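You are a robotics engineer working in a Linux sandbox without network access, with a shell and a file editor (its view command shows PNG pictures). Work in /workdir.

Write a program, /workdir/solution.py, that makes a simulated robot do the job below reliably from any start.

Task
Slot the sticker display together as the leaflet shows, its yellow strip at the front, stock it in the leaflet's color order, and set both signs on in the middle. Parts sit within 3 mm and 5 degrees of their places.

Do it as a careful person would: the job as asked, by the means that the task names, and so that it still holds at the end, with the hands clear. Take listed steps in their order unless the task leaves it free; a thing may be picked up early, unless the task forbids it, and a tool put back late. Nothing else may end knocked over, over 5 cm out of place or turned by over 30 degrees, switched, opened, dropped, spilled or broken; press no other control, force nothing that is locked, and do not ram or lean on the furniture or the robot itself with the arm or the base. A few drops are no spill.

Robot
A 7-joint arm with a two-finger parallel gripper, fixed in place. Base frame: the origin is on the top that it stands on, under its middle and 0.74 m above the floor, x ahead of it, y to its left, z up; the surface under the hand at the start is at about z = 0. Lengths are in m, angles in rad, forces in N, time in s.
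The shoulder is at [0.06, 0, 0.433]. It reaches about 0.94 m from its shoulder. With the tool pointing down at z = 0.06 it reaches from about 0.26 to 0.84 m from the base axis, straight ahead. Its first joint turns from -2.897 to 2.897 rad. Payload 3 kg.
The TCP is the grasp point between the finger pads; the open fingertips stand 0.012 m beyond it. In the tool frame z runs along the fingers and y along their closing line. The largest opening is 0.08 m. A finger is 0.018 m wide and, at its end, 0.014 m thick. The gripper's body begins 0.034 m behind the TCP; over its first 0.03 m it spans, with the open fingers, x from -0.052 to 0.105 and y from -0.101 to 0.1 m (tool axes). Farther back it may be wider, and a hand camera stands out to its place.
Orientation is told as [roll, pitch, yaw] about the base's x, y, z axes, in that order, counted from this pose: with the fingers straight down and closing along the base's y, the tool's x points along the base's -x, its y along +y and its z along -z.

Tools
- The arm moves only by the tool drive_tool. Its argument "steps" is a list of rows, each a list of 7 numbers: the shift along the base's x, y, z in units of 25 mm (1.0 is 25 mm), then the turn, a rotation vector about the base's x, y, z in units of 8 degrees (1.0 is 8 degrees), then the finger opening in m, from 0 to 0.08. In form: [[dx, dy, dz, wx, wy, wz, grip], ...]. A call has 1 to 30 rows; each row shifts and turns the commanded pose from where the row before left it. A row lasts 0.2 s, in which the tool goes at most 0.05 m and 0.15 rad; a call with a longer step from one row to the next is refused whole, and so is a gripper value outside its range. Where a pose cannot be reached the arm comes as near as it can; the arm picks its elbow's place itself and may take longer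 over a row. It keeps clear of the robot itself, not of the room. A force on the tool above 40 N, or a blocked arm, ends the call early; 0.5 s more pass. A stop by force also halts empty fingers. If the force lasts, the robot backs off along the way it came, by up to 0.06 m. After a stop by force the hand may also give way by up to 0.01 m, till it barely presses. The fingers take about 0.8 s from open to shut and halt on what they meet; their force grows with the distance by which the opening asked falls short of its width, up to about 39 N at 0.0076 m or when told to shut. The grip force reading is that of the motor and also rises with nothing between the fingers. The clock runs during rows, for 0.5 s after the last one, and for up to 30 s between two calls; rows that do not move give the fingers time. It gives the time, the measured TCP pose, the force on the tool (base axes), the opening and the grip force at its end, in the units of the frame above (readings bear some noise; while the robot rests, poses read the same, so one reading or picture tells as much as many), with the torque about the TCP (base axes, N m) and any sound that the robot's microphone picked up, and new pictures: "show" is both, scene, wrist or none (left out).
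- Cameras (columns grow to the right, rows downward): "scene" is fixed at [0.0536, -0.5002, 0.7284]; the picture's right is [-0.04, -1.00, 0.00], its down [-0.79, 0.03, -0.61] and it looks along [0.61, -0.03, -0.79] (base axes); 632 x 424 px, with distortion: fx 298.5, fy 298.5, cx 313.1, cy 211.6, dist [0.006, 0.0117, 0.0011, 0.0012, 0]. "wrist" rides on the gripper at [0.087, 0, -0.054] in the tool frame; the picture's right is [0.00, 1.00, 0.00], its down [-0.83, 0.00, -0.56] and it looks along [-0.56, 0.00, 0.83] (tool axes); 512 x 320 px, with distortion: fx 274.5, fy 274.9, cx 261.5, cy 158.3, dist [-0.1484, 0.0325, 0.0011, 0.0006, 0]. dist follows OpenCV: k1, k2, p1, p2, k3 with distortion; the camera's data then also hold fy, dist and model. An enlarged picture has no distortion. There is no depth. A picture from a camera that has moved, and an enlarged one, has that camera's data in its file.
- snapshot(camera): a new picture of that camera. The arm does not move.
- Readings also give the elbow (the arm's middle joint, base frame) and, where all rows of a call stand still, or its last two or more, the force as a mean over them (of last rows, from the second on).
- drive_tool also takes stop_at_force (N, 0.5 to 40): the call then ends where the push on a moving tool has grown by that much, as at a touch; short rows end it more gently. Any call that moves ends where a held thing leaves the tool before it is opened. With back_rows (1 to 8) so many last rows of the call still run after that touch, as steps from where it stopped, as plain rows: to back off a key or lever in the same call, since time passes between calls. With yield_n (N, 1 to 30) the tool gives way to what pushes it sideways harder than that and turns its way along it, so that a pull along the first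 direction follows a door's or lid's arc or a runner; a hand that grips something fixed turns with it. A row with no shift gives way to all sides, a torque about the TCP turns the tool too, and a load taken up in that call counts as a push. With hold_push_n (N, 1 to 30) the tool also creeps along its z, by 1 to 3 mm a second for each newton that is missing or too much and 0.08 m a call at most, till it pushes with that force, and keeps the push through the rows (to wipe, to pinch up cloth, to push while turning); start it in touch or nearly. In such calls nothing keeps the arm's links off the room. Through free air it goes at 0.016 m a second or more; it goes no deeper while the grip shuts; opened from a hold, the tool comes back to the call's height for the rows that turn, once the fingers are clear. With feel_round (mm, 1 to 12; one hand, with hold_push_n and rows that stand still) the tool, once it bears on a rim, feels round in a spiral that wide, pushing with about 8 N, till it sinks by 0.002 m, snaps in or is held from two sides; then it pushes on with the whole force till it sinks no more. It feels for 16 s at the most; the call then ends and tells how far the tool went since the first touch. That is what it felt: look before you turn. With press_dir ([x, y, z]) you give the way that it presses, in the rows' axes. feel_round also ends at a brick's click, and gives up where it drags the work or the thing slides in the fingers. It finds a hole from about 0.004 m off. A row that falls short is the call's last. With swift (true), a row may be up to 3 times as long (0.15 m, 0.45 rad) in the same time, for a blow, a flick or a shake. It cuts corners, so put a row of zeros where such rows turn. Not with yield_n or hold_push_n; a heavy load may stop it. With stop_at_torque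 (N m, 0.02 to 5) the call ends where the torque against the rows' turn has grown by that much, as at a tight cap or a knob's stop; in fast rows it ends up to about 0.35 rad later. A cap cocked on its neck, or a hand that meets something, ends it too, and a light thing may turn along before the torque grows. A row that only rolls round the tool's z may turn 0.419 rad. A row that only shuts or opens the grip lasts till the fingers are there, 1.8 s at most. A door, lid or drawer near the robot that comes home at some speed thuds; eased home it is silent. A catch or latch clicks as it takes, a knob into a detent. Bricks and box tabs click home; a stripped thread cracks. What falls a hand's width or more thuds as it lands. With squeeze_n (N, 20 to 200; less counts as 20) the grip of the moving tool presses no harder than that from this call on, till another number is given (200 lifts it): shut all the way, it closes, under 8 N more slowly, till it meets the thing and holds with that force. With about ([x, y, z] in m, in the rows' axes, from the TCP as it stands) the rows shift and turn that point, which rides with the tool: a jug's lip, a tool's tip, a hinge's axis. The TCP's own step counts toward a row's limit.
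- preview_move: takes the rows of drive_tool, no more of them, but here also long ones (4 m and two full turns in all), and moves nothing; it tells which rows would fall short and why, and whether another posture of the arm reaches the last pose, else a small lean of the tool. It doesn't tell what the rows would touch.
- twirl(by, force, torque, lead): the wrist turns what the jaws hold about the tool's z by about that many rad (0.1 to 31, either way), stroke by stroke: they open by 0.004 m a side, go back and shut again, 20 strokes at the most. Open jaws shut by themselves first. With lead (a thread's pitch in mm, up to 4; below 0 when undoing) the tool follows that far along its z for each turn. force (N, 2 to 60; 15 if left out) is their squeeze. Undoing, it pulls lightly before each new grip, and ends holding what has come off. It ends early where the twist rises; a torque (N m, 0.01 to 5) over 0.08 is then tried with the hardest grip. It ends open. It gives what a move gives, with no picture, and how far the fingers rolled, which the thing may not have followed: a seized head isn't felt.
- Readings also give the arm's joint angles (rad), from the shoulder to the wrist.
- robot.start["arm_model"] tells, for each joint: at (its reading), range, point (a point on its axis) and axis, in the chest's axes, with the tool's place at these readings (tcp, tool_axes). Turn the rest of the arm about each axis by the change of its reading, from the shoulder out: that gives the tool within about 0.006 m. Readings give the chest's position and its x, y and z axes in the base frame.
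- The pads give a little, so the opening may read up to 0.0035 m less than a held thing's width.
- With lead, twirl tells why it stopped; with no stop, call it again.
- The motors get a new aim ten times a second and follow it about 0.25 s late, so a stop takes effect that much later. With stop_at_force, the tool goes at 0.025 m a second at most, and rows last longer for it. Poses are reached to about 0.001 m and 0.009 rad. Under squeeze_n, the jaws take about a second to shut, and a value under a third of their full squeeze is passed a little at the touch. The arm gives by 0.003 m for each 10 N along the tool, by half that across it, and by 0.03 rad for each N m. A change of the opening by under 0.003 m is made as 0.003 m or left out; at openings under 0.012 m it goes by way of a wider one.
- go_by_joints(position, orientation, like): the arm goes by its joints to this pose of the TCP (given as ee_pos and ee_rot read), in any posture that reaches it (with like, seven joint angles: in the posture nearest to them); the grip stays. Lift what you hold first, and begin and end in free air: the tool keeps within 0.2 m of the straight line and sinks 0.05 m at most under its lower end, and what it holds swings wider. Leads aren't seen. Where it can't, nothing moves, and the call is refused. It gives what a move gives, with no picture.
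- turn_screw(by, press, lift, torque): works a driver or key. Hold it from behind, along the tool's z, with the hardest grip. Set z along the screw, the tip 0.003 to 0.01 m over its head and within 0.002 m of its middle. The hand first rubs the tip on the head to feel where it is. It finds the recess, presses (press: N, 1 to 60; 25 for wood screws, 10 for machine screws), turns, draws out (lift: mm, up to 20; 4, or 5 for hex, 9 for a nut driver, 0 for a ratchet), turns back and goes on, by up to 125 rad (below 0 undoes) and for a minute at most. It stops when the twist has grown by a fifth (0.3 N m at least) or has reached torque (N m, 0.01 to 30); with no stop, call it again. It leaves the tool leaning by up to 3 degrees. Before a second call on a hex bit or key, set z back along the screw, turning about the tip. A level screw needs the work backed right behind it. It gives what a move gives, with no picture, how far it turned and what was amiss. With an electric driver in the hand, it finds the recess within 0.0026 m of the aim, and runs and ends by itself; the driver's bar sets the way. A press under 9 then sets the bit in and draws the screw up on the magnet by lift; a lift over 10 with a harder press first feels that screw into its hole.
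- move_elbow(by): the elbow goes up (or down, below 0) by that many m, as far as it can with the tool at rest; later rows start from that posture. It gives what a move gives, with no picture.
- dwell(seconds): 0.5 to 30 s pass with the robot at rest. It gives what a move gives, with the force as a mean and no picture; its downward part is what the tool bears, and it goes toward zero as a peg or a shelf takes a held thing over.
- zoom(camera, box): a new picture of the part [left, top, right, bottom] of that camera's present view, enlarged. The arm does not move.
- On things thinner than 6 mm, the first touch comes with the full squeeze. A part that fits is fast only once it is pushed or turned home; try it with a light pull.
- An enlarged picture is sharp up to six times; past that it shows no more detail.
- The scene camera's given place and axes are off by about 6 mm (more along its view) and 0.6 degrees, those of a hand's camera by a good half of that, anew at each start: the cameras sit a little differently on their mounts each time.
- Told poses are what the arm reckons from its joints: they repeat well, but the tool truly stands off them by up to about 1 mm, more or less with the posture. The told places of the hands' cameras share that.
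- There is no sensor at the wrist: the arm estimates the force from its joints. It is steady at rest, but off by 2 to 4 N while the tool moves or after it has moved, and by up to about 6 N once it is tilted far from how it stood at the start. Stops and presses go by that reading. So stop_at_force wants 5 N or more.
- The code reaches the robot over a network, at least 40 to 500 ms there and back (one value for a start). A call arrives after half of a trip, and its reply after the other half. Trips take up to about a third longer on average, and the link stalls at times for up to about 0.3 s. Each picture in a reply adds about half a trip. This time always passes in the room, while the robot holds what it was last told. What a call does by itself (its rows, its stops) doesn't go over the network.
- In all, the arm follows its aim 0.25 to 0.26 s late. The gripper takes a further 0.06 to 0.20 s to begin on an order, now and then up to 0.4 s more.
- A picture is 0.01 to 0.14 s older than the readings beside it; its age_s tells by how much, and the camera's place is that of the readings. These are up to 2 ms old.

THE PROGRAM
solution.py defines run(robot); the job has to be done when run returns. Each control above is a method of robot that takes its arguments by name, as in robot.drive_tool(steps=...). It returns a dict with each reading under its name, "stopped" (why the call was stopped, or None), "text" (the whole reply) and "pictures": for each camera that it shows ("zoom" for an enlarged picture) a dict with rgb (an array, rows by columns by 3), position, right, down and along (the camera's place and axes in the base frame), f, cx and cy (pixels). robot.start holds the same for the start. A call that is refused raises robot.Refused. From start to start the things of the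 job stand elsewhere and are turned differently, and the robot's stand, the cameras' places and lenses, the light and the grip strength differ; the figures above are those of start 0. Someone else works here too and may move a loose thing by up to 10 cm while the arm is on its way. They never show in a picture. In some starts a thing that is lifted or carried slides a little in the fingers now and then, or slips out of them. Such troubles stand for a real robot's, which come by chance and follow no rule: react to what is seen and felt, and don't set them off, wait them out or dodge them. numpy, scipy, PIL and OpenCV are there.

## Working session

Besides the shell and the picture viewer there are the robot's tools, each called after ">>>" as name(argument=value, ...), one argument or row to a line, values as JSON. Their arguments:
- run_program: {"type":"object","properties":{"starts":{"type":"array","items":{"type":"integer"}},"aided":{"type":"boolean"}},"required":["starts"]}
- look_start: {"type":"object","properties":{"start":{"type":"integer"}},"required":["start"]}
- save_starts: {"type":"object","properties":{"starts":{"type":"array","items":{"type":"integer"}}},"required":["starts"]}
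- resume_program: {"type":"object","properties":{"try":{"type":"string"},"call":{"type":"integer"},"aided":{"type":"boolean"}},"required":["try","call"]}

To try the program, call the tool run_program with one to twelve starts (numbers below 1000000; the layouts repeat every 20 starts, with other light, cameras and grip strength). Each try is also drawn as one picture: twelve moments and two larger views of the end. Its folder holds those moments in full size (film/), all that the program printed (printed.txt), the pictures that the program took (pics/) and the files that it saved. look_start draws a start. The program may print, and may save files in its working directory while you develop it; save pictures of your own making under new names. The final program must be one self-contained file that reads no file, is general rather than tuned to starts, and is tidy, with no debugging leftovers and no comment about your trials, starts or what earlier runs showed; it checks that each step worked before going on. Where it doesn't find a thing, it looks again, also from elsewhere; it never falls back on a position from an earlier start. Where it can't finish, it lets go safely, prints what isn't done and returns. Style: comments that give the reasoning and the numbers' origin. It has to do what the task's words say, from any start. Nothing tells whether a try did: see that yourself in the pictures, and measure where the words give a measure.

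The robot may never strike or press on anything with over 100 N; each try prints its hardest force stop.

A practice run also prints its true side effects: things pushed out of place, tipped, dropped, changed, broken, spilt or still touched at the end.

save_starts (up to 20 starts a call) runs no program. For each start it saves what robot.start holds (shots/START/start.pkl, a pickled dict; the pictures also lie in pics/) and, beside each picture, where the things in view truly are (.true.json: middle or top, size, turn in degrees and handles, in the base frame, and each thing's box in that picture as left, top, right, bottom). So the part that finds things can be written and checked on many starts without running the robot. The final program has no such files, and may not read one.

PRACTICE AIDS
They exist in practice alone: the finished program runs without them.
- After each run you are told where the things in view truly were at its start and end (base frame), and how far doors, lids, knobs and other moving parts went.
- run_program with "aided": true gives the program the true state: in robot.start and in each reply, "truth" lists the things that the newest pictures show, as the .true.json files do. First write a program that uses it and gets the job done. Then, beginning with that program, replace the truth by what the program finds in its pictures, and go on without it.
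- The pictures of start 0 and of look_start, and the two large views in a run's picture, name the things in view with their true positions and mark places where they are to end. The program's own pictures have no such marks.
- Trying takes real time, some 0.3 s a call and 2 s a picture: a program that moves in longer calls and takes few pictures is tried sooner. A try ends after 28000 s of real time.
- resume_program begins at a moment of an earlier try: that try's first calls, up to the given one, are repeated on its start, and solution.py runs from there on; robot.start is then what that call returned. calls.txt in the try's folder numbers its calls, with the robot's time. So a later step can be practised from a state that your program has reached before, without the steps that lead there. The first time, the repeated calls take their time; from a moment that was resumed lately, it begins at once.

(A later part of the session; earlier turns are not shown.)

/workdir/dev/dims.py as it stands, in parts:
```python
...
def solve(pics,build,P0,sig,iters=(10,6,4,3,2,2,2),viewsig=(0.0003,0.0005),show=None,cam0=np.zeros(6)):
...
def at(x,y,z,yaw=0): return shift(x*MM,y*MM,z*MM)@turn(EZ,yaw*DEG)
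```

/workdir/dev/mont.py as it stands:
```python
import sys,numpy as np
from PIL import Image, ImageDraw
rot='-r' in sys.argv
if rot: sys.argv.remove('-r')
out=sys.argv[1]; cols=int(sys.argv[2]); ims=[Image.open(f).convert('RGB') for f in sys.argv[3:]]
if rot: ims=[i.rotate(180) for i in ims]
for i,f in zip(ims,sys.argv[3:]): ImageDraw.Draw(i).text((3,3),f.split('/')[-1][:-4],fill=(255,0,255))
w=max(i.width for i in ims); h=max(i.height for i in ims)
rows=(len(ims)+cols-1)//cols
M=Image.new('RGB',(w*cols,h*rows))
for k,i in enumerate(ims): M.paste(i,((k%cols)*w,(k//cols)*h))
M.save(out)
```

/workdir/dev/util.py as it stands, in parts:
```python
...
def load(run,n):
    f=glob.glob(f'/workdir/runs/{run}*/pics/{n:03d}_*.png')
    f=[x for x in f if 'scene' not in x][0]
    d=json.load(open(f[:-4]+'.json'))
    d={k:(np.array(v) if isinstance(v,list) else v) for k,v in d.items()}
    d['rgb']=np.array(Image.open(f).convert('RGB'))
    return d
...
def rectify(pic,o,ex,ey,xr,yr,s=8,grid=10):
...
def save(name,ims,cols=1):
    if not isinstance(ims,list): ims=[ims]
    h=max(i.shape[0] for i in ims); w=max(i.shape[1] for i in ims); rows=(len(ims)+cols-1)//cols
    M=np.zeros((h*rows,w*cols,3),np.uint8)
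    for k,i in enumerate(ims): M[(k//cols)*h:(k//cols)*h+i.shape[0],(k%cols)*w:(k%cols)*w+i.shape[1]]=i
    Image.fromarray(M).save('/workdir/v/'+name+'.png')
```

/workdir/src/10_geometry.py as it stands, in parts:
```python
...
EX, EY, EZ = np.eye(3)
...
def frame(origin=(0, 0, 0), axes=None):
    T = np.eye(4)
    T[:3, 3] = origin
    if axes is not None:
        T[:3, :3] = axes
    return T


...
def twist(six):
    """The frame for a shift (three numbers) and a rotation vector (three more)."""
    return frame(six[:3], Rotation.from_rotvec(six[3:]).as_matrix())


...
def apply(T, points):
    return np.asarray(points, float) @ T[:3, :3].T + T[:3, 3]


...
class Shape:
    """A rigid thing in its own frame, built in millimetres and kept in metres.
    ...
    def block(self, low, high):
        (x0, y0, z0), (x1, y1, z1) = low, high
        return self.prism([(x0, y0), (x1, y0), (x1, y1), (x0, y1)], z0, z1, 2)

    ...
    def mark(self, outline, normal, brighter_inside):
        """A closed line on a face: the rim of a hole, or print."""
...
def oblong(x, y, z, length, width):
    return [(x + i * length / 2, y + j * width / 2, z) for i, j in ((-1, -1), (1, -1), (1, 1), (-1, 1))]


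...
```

>>> run_program(
  starts=[15,27,30,31,33,21,28,37],
  aided=true,
)

```text
start 15: the program ran to its end; ended at 83 s after 50 calls; force stops 0; side effects: none; picture: runs/010_start15/film.png
truly, at the start (base frame, m): low step middle [0.269, 0.085, 0.021], turned 45.0 degrees; high step middle [0.226, 0.127, 0.033], turned 45.0 degrees; stepped side middle [0.345, 0.206, 0.06], turned 45.0 degrees; stepped side middle [0.391, 0.252, 0.06], turned 45.0 degrees; slotted rail middle [0.428, -0.074, 0.02], turned 45.0 degrees; slotted rail middle [0.389, -0.035, 0.02], turned 45.0 degrees; slotted rail middle [0.35, 0.003, 0.02], turned 45.0 degrees; back panel middle [0.311, 0.042, 0.032], turned 45.0 degrees; red sticker box middle [0.585, 0.355, 0.041], turned -14.0 degrees; orange sticker box middle [0.677, 0.148, 0.041], turned 97.0 degrees; yellow sticker box middle [0.675, 0.537, 0.041], turned -43.0 degrees; green sticker box middle [0.82, 0.281, 0.041], turned 57.0 degrees; teal sticker box middle [0.512, 0.42, 0.041], turned 32.0 degrees; blue sticker box middle [0.682, 0.247, 0.041], turned 155.0 degrees; purple sticker box middle [0.62, 0.121, 0.041], turned -40.0 degrees; pink sticker box middle [0.743, 0.416, 0.041], turned 148.0 degrees
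truly, at the end (base frame, m): low step middle [0.269, 0.085, 0.021], turned 45.0 degrees; high step middle [0.226, 0.127, 0.033], turned 45.0 degrees; stepped side middle [0.345, 0.206, 0.06], turned 45.0 degrees; stepped side middle [0.391, 0.252, 0.06], turned 45.0 degrees; slotted rail middle [0.428, -0.074, 0.02], turned 45.0 degrees; slotted rail middle [0.389, -0.035, 0.02], turned 45.0 degrees; slotted rail middle [0.35, 0.003, 0.02], turned 45.0 degrees; back panel middle [0.311, 0.042, 0.032], turned 45.0 degrees; red sticker box middle [0.585, 0.355, 0.041], turned -14.0 degrees; orange sticker box middle [0.677, 0.148, 0.041], turned 97.0 degrees; yellow sticker box middle [0.675, 0.537, 0.041], turned -43.0 degrees; green sticker box middle [0.82, 0.281, 0.041], turned 57.0 degrees; teal sticker box middle [0.512, 0.42, 0.041], turned 32.0 degrees; blue sticker box middle [0.682, 0.247, 0.041], turned 155.0 degrees; purple sticker box middle [0.62, 0.121, 0.041], turned -40.0 degrees; pink sticker box middle [0.743, 0.416, 0.041], turned 148.0 degrees
skip -0.24 0.03 60 [1 1 1 1 1 1 1 1 1 1 0 0]

start 27: the program ran to its end; ended at 36 s after 19 calls; force stops 0; side effects: none; picture: runs/010_start27/film.png
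truly, at the start (base frame, m): low step middle [0.259, -0.146, 0.021], turned 40.0 degrees; high step middle [0.262, -0.049, 0.033], turned 45.0 degrees; stepped side middle [0.38, 0.03, 0.06], turned 45.0 degrees; stepped side middle [0.426, 0.076, 0.06], turned 45.0 degrees; slotted rail middle [0.463, -0.251, 0.02], turned 45.0 degrees; slotted rail middle [0.424, -0.212, 0.02], turned 45.0 degrees; slotted rail middle [0.385, -0.173, 0.02], turned 45.0 degrees; back panel middle [0.346, -0.134, 0.032], turned 45.0 degrees; red sticker box middle [0.802, 0.076, 0.041], turned -59.0 degrees; orange sticker box middle [0.845, 0.336, 0.023], turned 51.0 degrees; yellow sticker box middle [0.75, 0.143, 0.041], turned -163.0 degrees; green sticker box middle [0.719, 0.221, 0.041], turned 133.0 degrees; teal sticker box middle [0.907, 0.179, 0.041], turned 163.0 degrees; blue sticker box middle [0.49, 0.185, 0.041], turned 41.0 degrees; purple sticker box middle [0.624, 0.223, 0.041], turned 18.0 degrees; pink sticker box middle [0.764, 0.023, 0.041], turned -68.0 degrees
truly, at the end (base frame, m): low step middle [0.259, -0.146, 0.021], turned 40.0 degrees; high step middle [0.262, -0.049, 0.033], turned 45.0 degrees; stepped side middle [0.38, 0.03, 0.06], turned 45.0 degrees; stepped side middle [0.426, 0.076, 0.06], turned 45.0 degrees; slotted rail middle [0.463, -0.251, 0.02], turned 45.0 degrees; slotted rail middle [0.424, -0.212, 0.02], turned 45.0 degrees; slotted rail middle [0.385, -0.173, 0.02], turned 45.0 degrees; back panel middle [0.346, -0.134, 0.032], turned 45.0 degrees; red sticker box middle [0.802, 0.076, 0.041], turned -59.0 degrees; orange sticker box middle [0.845, 0.336, 0.023], turned 51.0 degrees; yellow sticker box middle [0.75, 0.143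, 0.041], turned -163.0 degrees; green sticker box middle [0.719, 0.221, 0.041], turned 133.0 degrees; teal sticker box middle [0.907, 0.179, 0.041], turned 163.0 degrees; blue sticker box middle [0.49, 0.185, 0.041], turned 41.0 degrees; purple sticker box middle [0.624, 0.223, 0.041], turned 18.0 degrees; pink sticker box middle [0.764, 0.023, 0.041], turned -68.0 degrees

start 30: the program ran to its end; ended at 31 s after 19 calls; force stops 0; side effects: none; picture: runs/010_start30/film.png
truly, at the start (base frame, m): low step middle [0.304, -0.233, 0.021], turned 45.0 degrees; high step middle [0.262, -0.191, 0.033], turned 45.0 degrees; stepped side middle [0.38, -0.112, 0.06], turned 45.0 degrees; stepped side middle [0.426, -0.066, 0.06], turned 45.0 degrees; slotted rail middle [0.463, -0.393, 0.02], turned 45.0 degrees; slotted rail middle [0.424, -0.354, 0.02], turned 45.0 degrees; slotted rail middle [0.385, -0.315, 0.02], turned 45.0 degrees; back panel middle [0.346, -0.276, 0.032], turned 45.0 degrees; red sticker box middle [0.704, -0.142, 0.041], turned 20.0 degrees; orange sticker box middle [0.725, 0.035, 0.041], turned 118.0 degrees; yellow sticker box middle [0.46, -0.053, 0.041], turned -27.0 degrees; green sticker box middle [0.465, 0.025, 0.041], turned 51.0 degrees; teal sticker box middle [0.843, 0.192, 0.009], turned 143.0 degrees; blue sticker box middle [0.813, -0.04, 0.041], turned -52.0 degrees; purple sticker box middle [0.75, -0.118, 0.041], turned -53.0 degrees; pink sticker box middle [0.863, 0.061, 0.041], turned 106.0 degrees
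truly, at the end (base frame, m): low step middle [0.304, -0.233, 0.021], turned 45.0 degrees; high step middle [0.262, -0.191, 0.033], turned 45.0 degrees; stepped side middle [0.38, -0.112, 0.06], turned 45.0 degrees; stepped side middle [0.426, -0.066, 0.06], turned 45.0 degrees; slotted rail middle [0.463, -0.393, 0.02], turned 45.0 degrees; slotted rail middle [0.424, -0.354, 0.02], turned 45.0 degrees; slotted rail middle [0.385, -0.315, 0.02], turned 45.0 degrees; back panel middle [0.346, -0.276, 0.032], turned 45.0 degrees; red sticker box middle [0.704, -0.142, 0.041], turned 20.0 degrees; orange sticker box middle [0.725, 0.035, 0.041], turned 118.0 degrees; yellow sticker box middle [0.46, -0.053, 0.041], turned -27.0 degrees; green sticker box middle [0.465, 0.025, 0.041], turned 51.0 degrees; teal sticker box middle [0.843, 0.192, 0.009], turned 143.0 degrees; blue sticker box middle [0.813, -0.04, 0.041], turned -52.0 degrees; purple sticker box middle [0.75, -0.118, 0.041], turned -53.0 degrees; pink sticker box middle [0.863, 0.061, 0.041], turned 106.0 degrees

start 31: the program ran to its end; ended at 33 s after 19 calls; force stops 0; side effects: none; picture: runs/010_start31/film.png
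truly, at the start (base frame, m): low step middle [0.375, -0.233, 0.021], turned 45.0 degrees; high step middle [0.332, -0.191, 0.033], turned 45.0 degrees; stepped side middle [0.451, -0.112, 0.06], turned 45.0 degrees; stepped side middle [0.497, -0.066, 0.06], turned 45.0 degrees; slotted rail middle [0.534, -0.393, 0.02], turned 45.0 degrees; slotted rail middle [0.495, -0.354, 0.02], turned 45.0 degrees; slotted rail middle [0.456, -0.315, 0.02], turned 45.0 degrees; back panel middle [0.417, -0.276, 0.032], turned 45.0 degrees; red sticker box middle [0.838, 0.256, 0.009], turned -56.0 degrees; orange sticker box middle [0.787, -0.081, 0.041], turned 7.0 degrees; yellow sticker box middle [0.718, -0.211, 0.041], turned 28.0 degrees; green sticker box middle [0.867, -0.058, 0.041], turned 61.0 degrees; teal sticker box middle [0.755, -0.154, 0.041], turned -84.0 degrees; blue sticker box middle [0.706, -0.006, 0.041], turned -178.0 degrees; purple sticker box middle [0.763, 0.21, 0.041], turned 143.0 degrees; pink sticker box middle [0.682, 0.182, 0.041], turned 113.0 degrees
truly, at the end (base frame, m): low step middle [0.375, -0.233, 0.021], turned 45.0 degrees; high step middle [0.332, -0.191, 0.033], turned 45.0 degrees; stepped side middle [0.451, -0.112, 0.06], turned 45.0 degrees; stepped side middle [0.497, -0.066, 0.06], turned 45.0 degrees; slotted rail middle [0.534, -0.393, 0.02], turned 45.0 degrees; slotted rail middle [0.495, -0.354, 0.02], turned 45.0 degrees; slotted rail middle [0.456, -0.315, 0.02], turned 45.0 degrees; back panel middle [0.417, -0.276, 0.032], turned 45.0 degrees; red sticker box middle [0.838, 0.256, 0.009], turned -56.0 degrees; orange sticker box middle [0.787, -0.081, 0.041], turned 7.0 degrees; yellow sticker box middle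 [0.718, -0.211, 0.041], turned 28.0 degrees; green sticker box middle [0.867, -0.058, 0.041], turned 61.0 degrees; teal sticker box middle [0.755, -0.154, 0.041], turned -84.0 degrees; blue sticker box middle [0.706, -0.006, 0.041], turned -178.0 degrees; purple sticker box middle [0.763, 0.21, 0.041], turned 143.0 degrees; pink sticker box middle [0.682, 0.182, 0.041], turned 113.0 degrees

start 33: the program ran to its end; ended at 28 s after 19 calls; force stops 0; side effects: none; picture: runs/010_start33/film.png
truly, at the start (base frame, m): low step middle [0.304, -0.233, 0.021], turned 45.0 degrees; high step middle [0.262, -0.191, 0.033], turned 45.0 degrees; stepped side middle [0.38, -0.112, 0.06], turned 45.0 degrees; stepped side middle [0.426, -0.066, 0.06], turned 45.0 degrees; slotted rail middle [0.463, -0.393, 0.02], turned 45.0 degrees; slotted rail middle [0.424, -0.354, 0.02], turned 45.0 degrees; slotted rail middle [0.385, -0.315, 0.02], turned 45.0 degrees; back panel middle [0.346, -0.276, 0.032], turned 45.0 degrees; red sticker box middle [0.606, -0.265, 0.041], turned 131.0 degrees; orange sticker box middle [0.813, 0.001, 0.041], turned 82.0 degrees; yellow sticker box middle [0.667, -0.046, 0.041], turned 61.0 degrees; green sticker box middle [0.708, 0.158, 0.041], turned 23.0 degrees; teal sticker box middle [0.612, 0.18, 0.041], turned -48.0 degrees; blue sticker box middle [0.627, 0.052, 0.041], turned -145.0 degrees; purple sticker box middle [0.819, 0.202, 0.009], turned -51.0 degrees; pink sticker box middle [0.728, -0.165, 0.041], turned 107.0 degrees
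truly, at the end (base frame, m): low step middle [0.304, -0.233, 0.021], turned 45.0 degrees; high step middle [0.262, -0.191, 0.033], turned 45.0 degrees; stepped side middle [0.38, -0.112, 0.06], turned 45.0 degrees; stepped side middle [0.426, -0.066, 0.06], turned 45.0 degrees; slotted rail middle [0.463, -0.393, 0.02], turned 45.0 degrees; slotted rail middle [0.424, -0.354, 0.02], turned 45.0 degrees; slotted rail middle [0.385, -0.315, 0.02], turned 45.0 degrees; back panel middle [0.346, -0.276, 0.032], turned 45.0 degrees; red sticker box middle [0.606, -0.265, 0.041], turned 131.0 degrees; orange sticker box middle [0.813, 0.001, 0.041], turned 82.0 degrees; yellow sticker box middle [0.667, -0.046, 0.041], turned 61.0 degrees; green sticker box middle [0.708, 0.158, 0.041], turned 23.0 degrees; teal sticker box middle [0.612, 0.18, 0.041], turned -48.0 degrees; blue sticker box middle [0.627, 0.052, 0.041], turned -145.0 degrees; purple sticker box middle [0.819, 0.202, 0.009], turned -51.0 degrees; pink sticker box middle [0.728, -0.165, 0.041], turned 107.0 degrees

start 21: the program ran to its end; ended at 28 s after 19 calls; force stops 0; side effects: none; picture: runs/010_start21/film.png
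truly, at the start (base frame, m): low step middle [0.375, -0.163, 0.021], turned 45.0 degrees; high step middle [0.332, -0.12, 0.033], turned 45.0 degrees; stepped side middle [0.451, -0.041, 0.06], turned 45.0 degrees; stepped side middle [0.497, 0.005, 0.06], turned 45.0 degrees; slotted rail middle [0.534, -0.322, 0.02], turned 45.0 degrees; slotted rail middle [0.495, -0.283, 0.02], turned 45.0 degrees; slotted rail middle [0.456, -0.244, 0.02], turned 45.0 degrees; back panel middle [0.417, -0.205, 0.032], turned 45.0 degrees; red sticker box middle [0.726, 0.043, 0.041], turned 152.0 degrees; orange sticker box middle [0.841, -0.041, 0.041], turned 56.0 degrees; yellow sticker box middle [0.872, 0.168, 0.041], turned 149.0 degrees; green sticker box middle [0.87, 0.022, 0.041], turned -36.0 degrees; teal sticker box middle [0.91, 0.074, 0.041], turned 28.0 degrees; blue sticker box middle [0.695, 0.115, 0.041], turned 60.0 degrees; purple sticker box middle [0.823, 0.066, 0.041], turned 161.0 degrees; pink sticker box middle [0.779, 0.279, 0.041], turned -162.0 degrees
truly, at the end (base frame, m): low step middle [0.375, -0.163, 0.021], turned 45.0 degrees; high step middle [0.332, -0.12, 0.033], turned 45.0 degrees; stepped side middle [0.451, -0.041, 0.06], turned 45.0 degrees; stepped side middle [0.497, 0.005, 0.06], turned 45.0 degrees; slotted rail middle [0.534, -0.322, 0.02], turned 45.0 degrees; slotted rail middle [0.495, -0.283, 0.02], turned 45.0 degrees; slotted rail middle [0.456, -0.244, 0.02], turned 45.0 degrees; back panel middle [0.417, -0.205, 0.032], turned 45.0 degrees; red sticker box middle [0.726, 0.043, 0.041], turned 152.0 degrees; orange sticker box middle [0.841, -0.041, 0.041], turned 56.0 degrees; yellow sticker box middle [0.872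, 0.168, 0.041], turned 149.0 degrees; green sticker box middle [0.87, 0.022, 0.041], turned -36.0 degrees; teal sticker box middle [0.91, 0.074, 0.041], turned 28.0 degrees; blue sticker box middle [0.695, 0.115, 0.041], turned 60.0 degrees; purple sticker box middle [0.823, 0.066, 0.041], turned 161.0 degrees; pink sticker box middle [0.779, 0.279, 0.041], turned -162.0 degrees

start 28: the program ran to its end; ended at 35 s after 19 calls; force stops 0; side effects: none; picture: runs/010_start28/film.png
truly, at the start (base frame, m): low step middle [0.304, -0.233, 0.021], turned 45.0 degrees; high step middle [0.262, -0.191, 0.033], turned 45.0 degrees; stepped side middle [0.38, -0.112, 0.06], turned 45.0 degrees; stepped side middle [0.426, -0.066, 0.06], turned 45.0 degrees; slotted rail middle [0.463, -0.393, 0.02], turned 45.0 degrees; slotted rail middle [0.424, -0.354, 0.02], turned 45.0 degrees; slotted rail middle [0.385, -0.315, 0.02], turned 45.0 degrees; back panel middle [0.346, -0.276, 0.032], turned 45.0 degrees; red sticker box middle [0.674, -0.166, 0.041], turned -105.0 degrees; orange sticker box middle [0.536, 0.01, 0.041], turned 137.0 degrees; yellow sticker box middle [0.611, 0.065, 0.041], turned -78.0 degrees; green sticker box middle [0.539, 0.065, 0.041], turned -45.0 degrees; teal sticker box middle [0.887, -0.013, 0.041], turned -34.0 degrees; blue sticker box middle [0.716, -0.189, 0.041], turned 46.0 degrees; purple sticker box middle [0.757, 0.136, 0.041], turned -137.0 degrees; pink sticker box middle [0.791, -0.045, 0.041], turned -170.0 degrees
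truly, at the end (base frame, m): low step middle [0.304, -0.233, 0.021], turned 45.0 degrees; high step middle [0.262, -0.191, 0.033], turned 45.0 degrees; stepped side middle [0.38, -0.112, 0.06], turned 45.0 degrees; stepped side middle [0.426, -0.066, 0.06], turned 45.0 degrees; slotted rail middle [0.463, -0.393, 0.02], turned 45.0 degrees; slotted rail middle [0.424, -0.354, 0.02], turned 45.0 degrees; slotted rail middle [0.385, -0.315, 0.02], turned 45.0 degrees; back panel middle [0.346, -0.276, 0.032], turned 45.0 degrees; red sticker box middle [0.674, -0.166, 0.041], turned -105.0 degrees; orange sticker box middle [0.536, 0.01, 0.041], turned 137.0 degrees; yellow sticker box middle [0.611, 0.065, 0.041], turned -78.0 degrees; green sticker box middle [0.539, 0.065, 0.041], turned -45.0 degrees; teal sticker box middle [0.887, -0.013, 0.041], turned -34.0 degrees; blue sticker box middle [0.716, -0.189, 0.041], turned 46.0 degrees; purple sticker box middle [0.757, 0.136, 0.041], turned -137.0 degrees; pink sticker box middle [0.791, -0.045, 0.041], turned -170.0 degrees

start 37: the program ran to its end; ended at 27 s after 19 calls; force stops 0; side effects: none; picture: runs/010_start37/film.png
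truly, at the start (base frame, m): low step middle [0.15, -0.28, 0.021], turned 0.0 degrees; high step middle [0.15, -0.22, 0.033], turned 0.0 degrees; stepped side middle [0.29, -0.248, 0.06], turned 0.0 degrees; stepped side middle [0.355, -0.248, 0.06], turned 0.0 degrees; slotted rail middle [0.15, -0.505, 0.02], turned 0.0 degrees; slotted rail middle [0.15, -0.45, 0.02], turned 0.0 degrees; slotted rail middle [0.15, -0.395, 0.02], turned 0.0 degrees; back panel middle [0.15, -0.34, 0.032], turned 0.0 degrees; red sticker box middle [0.621, -0.503, 0.041], turned 101.0 degrees; orange sticker box middle [0.723, -0.199, 0.041], turned 57.0 degrees; yellow sticker box middle [0.75, -0.28, 0.041], turned -96.0 degrees; green sticker box middle [0.635, -0.398, 0.041], turned 139.0 degrees; teal sticker box middle [0.719, -0.452, 0.041], turned 11.0 degrees; blue sticker box middle [0.54, -0.308, 0.041], turned -105.0 degrees; purple sticker box middle [0.554, -0.368, 0.041], turned 42.0 degrees; pink sticker box middle [0.591, -0.28, 0.041], turned 163.0 degrees
truly, at the end (base frame, m): low step middle [0.15, -0.28, 0.021], turned 0.0 degrees; high step middle [0.15, -0.22, 0.033], turned 0.0 degrees; stepped side middle [0.29, -0.248, 0.06], turned 0.0 degrees; stepped side middle [0.355, -0.248, 0.06], turned 0.0 degrees; slotted rail middle [0.15, -0.505, 0.02], turned 0.0 degrees; slotted rail middle [0.15, -0.45, 0.02], turned 0.0 degrees; slotted rail middle [0.15, -0.395, 0.02], turned 0.0 degrees; back panel middle [0.15, -0.34, 0.032], turned 0.0 degrees; red sticker box middle [0.621, -0.503, 0.041], turned 101.0 degrees; orange sticker box middle [0.723, -0.199, 0.041], turned 57.0 degrees; yellow sticker box middle [0.75, -0.28, 0.041], turned -96.0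 degrees; green sticker box middle [0.635, -0.398, 0.041], turned 139.0 degrees; teal sticker box middle [0.719, -0.452, 0.041], turned 11.0 degrees; blue sticker box middle [0.54, -0.308, 0.041], turned -105.0 degrees; purple sticker box middle [0.554, -0.368, 0.041], turned 42.0 degrees; pink sticker box middle [0.591, -0.28, 0.041], turned 163.0 degrees
```

```bash
cd /workdir
python3 - <<'EOF'
import sys; sys.path.insert(0,'/workdir/dev')
from util import *
d=pickle.load(open('/workdir/runs/010_start15/survey.pkl','rb'))
save('a',[cv2.resize(p['rgb'][::-1,::-1],None,fx=.8,fy=.8,interpolation=cv2.INTER_AREA) for p in d['close'][1:13]],4)
ims=[]
for f in sorted(glob.glob('/workdir/runs/010_*/survey.pkl')):
    d=pickle.load(open(f,'rb')); ims.append(cv2.resize(d['close'][0]['rgb'][::-1,::-1],None,fx=.6,fy=.6,interpolation=cv2.INTER_AREA))
save('b',ims,4)
EOF
```

```text
(no output)
```

View /workdir/v/a.png

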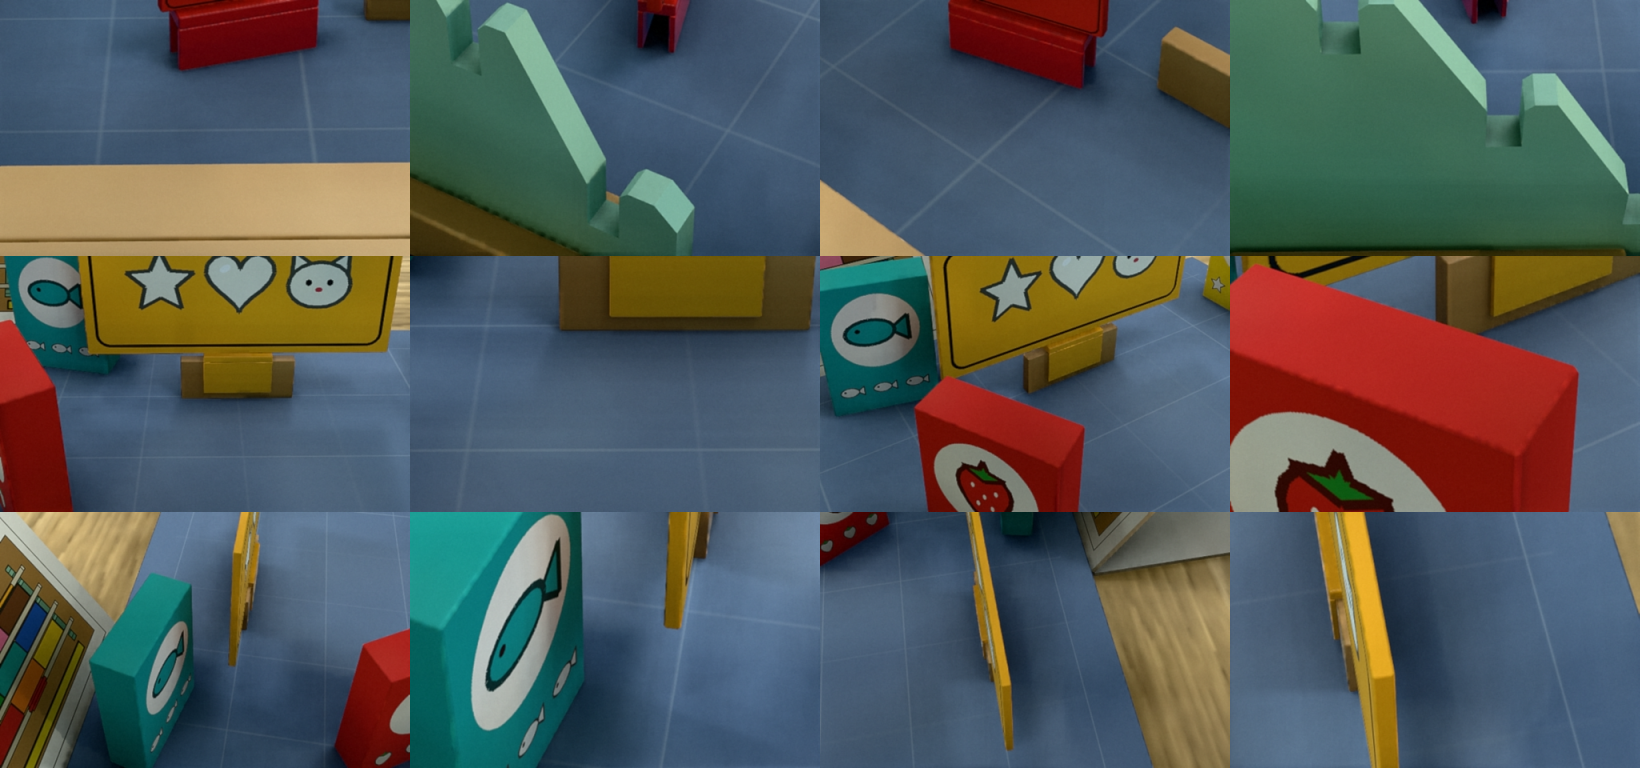

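View /workdir/v/b.png

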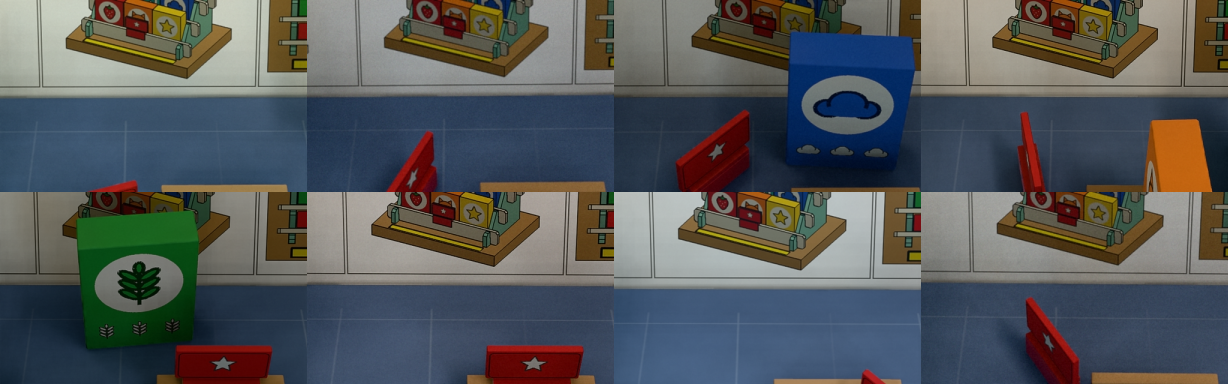

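```bash
cd /workdir; cat >> dev/dims.py <<'EOF'
def base_shape():
    CUR[0]='base0'; b=Shape(); b.block((-100,-68,-18),(100,68,0))
    for s in (-1,1): b.mark(oblong(s*74.55,0,0,7.3,101.1),EZ,False)
    b.mark(oblong(0,-59.55,.4,146.9,7.8),EZ,True); b.mark(oblong(0,-59.55,.4,150.1,10.9),EZ,False)
    return b
def corrected(p,cam):
    p=dict(p); C=frame(p['position'],np.stack([p['right'],p['down'],p['along']],1))@twist(cam)
    p.update(position=C[:3,3],right=C[:3,0],down=C[:3,1],along=C[:3,2]); return p
EOF
cat > /tmp/a.py <<'EOF'
exec(open('/workdir/dev/dims.py').read())
d=pickle.load(open('/workdir/runs/010_start15/survey.pkl','rb')); B=d['B']; b=base_shape()
P=dict(x=B[0,3]*1000,y=B[1,3]*1000,z=27,yaw=45)
Q,cam=solve([d['views'][i] for i in (0,1,3,6)],lambda p:[(b,at(p['x'],p['y'],p['z'],p['yaw']))],P,{'*':3,'yaw':.5},iters=(5,4,3),viewsig=(1e-5,1e-5))
Q,cam=solve(d['close'][13:]+[d['views'][i] for i in (0,1,3,6)],lambda p:[(b,at(p['x'],p['y'],p['z'],p['yaw']))],Q,{'*':3,'yaw':.5},iters=(8,6,4,3,2),cam0=cam)
B=at(Q['x'],Q['y'],Q['z'],Q['yaw']); u,v=B[:3,0],B[:3,1]
pickle.dump((B,cam),open('/tmp/c15.pkl','wb'))
V=[corrected(p,cam) for p in d['views']]; C=[corrected(p,cam) for p in d['close']]
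ims=[rectify(V[i],apply(B,(0,0,-.018)),u,v,(-420,420),(-200,400),s=1,grid=50) for i in (1,3,4,5)]
save('a',ims,2)
ims=[rectify(C[5],apply(B,(0.23,0.148,-.018)),u,EZ,(-85,85),(-5,85),s=5),rectify(C[7],apply(B,(0.23,0.148,-.018)),u,EZ,(-85,85),(-5,85),s=5),rectify(V[2],apply(B,(0.23,0.148,-.018)),u,EZ,(-85,85),(-5,85),s=5),rectify(V[6],apply(B,(0.23,0.148,-.018)),u,EZ,(-85,85),(-5,85),s=5)]
save('b',ims,2)
EOF
python3 /tmp/a.py
```

```text
median res 0.19 7666 cam [ 0.24 -1.28 -2.82 -7.43 -2.24  5.94]
views [0. 0. 0. 0. 0. 0.]
x=519.50(0.11), y=187.19(0.08), z=28.52(0.58), yaw=45.07(0.03)
median res 0.14 13162 cam [ 0.36 -1.35 -2.16 -6.05 -2.74  6.22]
views [0.25 0.13 0.16 0.13 0.28 0.4 ]
x=519.58(0.13), y=186.99(0.14), z=27.69(0.87), yaw=45.05(0.08)
```

View /workdir/v/a.png

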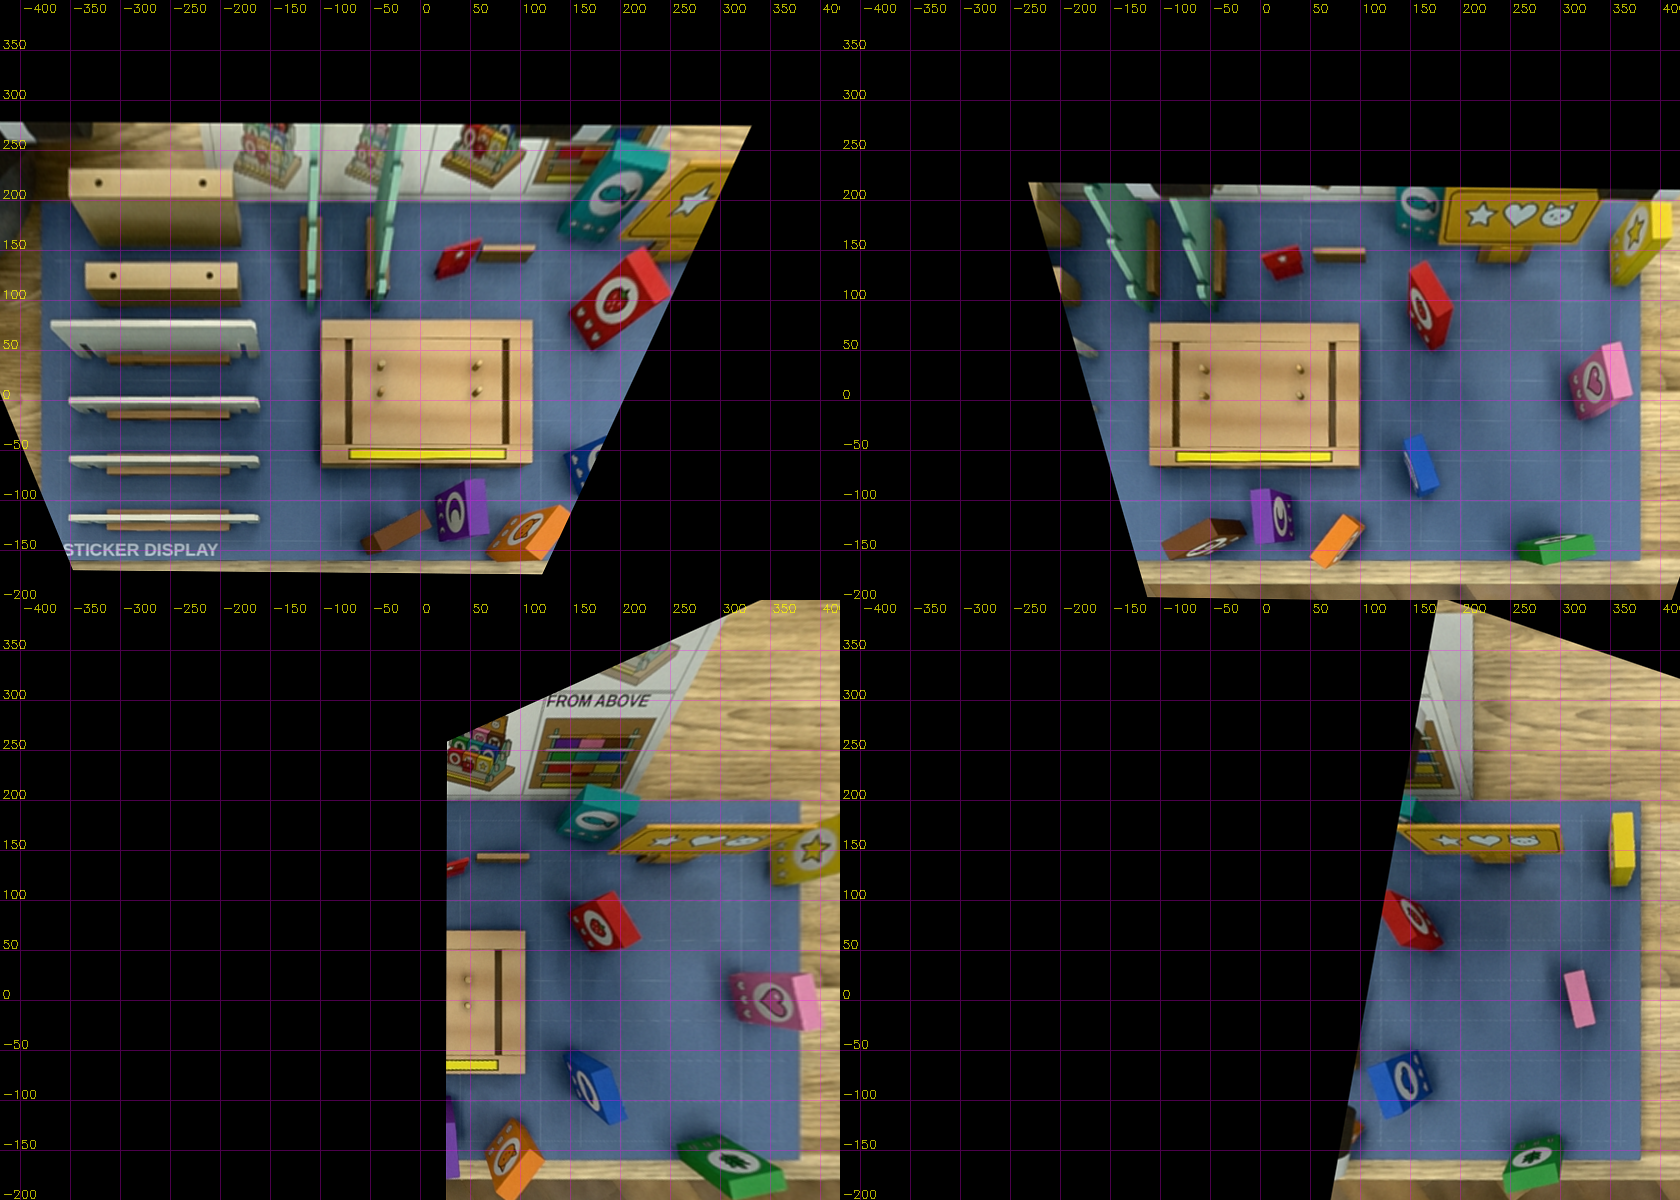

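View /workdir/v/b.png

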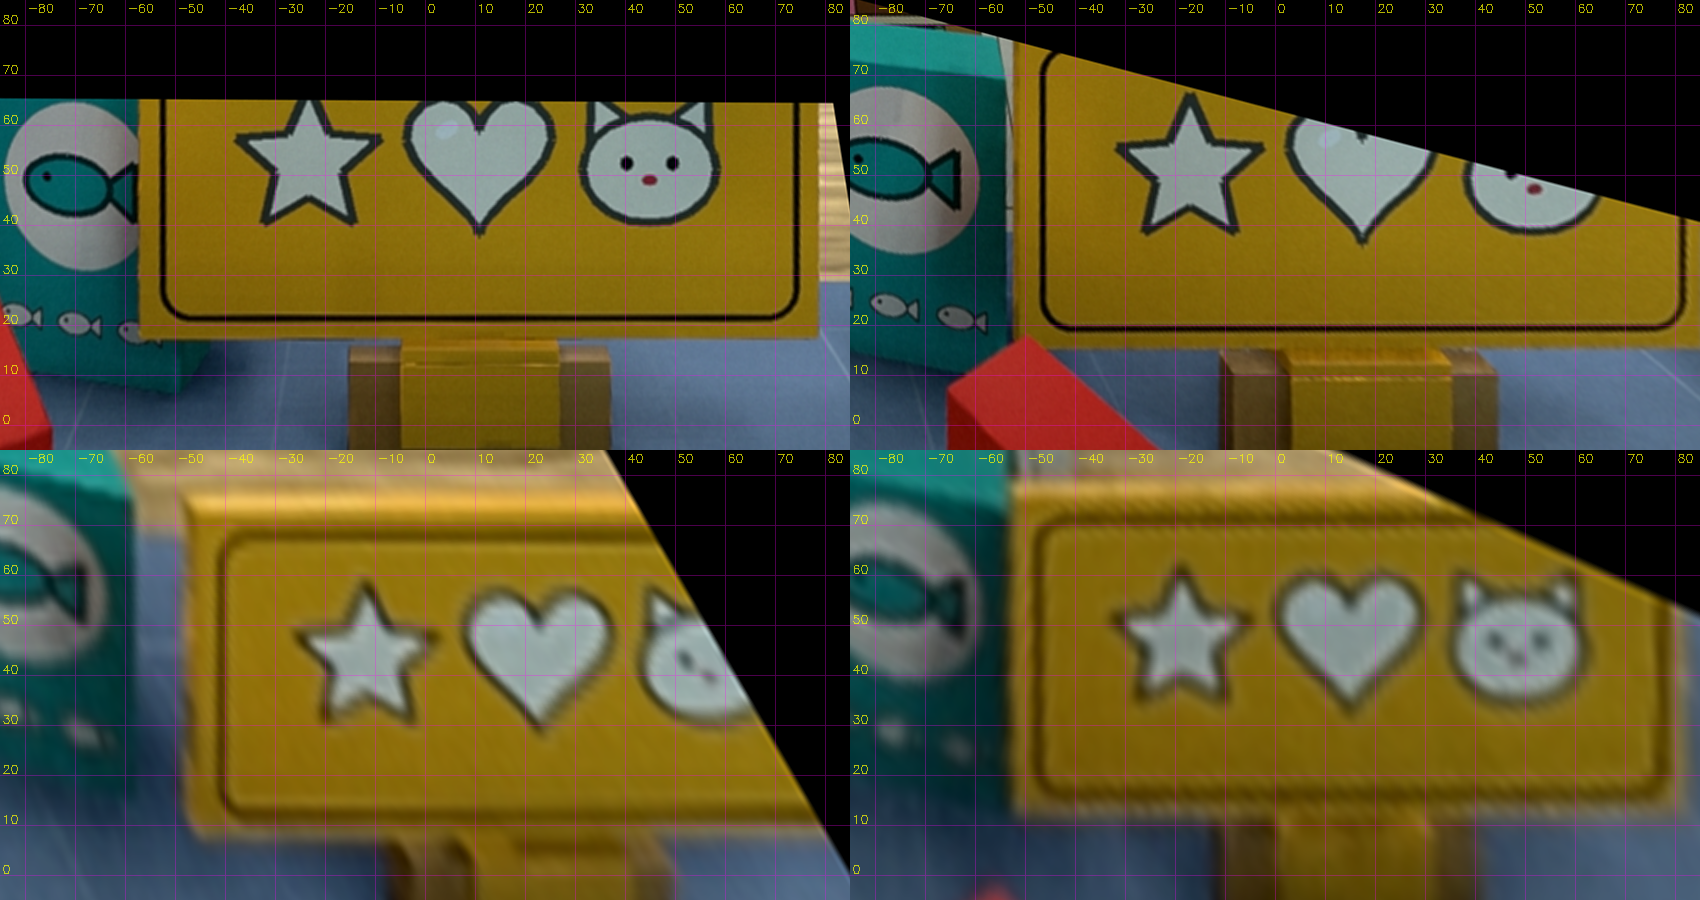

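```bash
cd /workdir && ls -la . src dev
```

```text
.:
total 60
drwxr-xr-x  9 agent agent  4096 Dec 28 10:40 .
drwxr-xr-x 22 root  root   4096 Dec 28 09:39 ..
drwxr-xr-x  2 agent agent  4096 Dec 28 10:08 dev
drwxr-xr-x  2 agent agent  4096 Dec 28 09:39 pics
drwxr-xr-x 19 agent agent  4096 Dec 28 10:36 runs
drwxr-xr-x 22 agent agent  4096 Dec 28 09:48 shots
-rw-r--r--  1 agent agent 16603 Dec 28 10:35 solution.py
drwxr-xr-x  2 agent agent  4096 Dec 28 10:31 src
drwxr-xr-x  3 agent agent  4096 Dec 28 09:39 start0
drwxr-xr-x  2 agent agent  4096 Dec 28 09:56 v

dev:
total 32
drwxr-xr-x 2 agent agent 4096 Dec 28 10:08 .
drwxr-xr-x 9 agent agent 4096 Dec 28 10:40 ..
-rw-r--r-- 1 agent agent 5390 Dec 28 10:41 dims.py
-rw-r--r-- 1 agent agent 2470 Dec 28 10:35 ex1.py
-rw-r--r-- 1 agent agent 2340 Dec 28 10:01 lib0.py
-rw-r--r-- 1 agent agent  545 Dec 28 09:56 mont.py
-rw-r--r-- 1 agent agent 1779 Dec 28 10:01 util.py

src:
total 24
drwxr-xr-x 2 agent agent 4096 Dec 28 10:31 .
drwxr-xr-x 9 agent agent 4096 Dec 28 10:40 ..
-rw-r--r-- 1 agent agent 6840 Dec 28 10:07 10_geometry.py
-rw-r--r-- 1 agent agent 7293 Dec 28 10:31 40_arm.py
```

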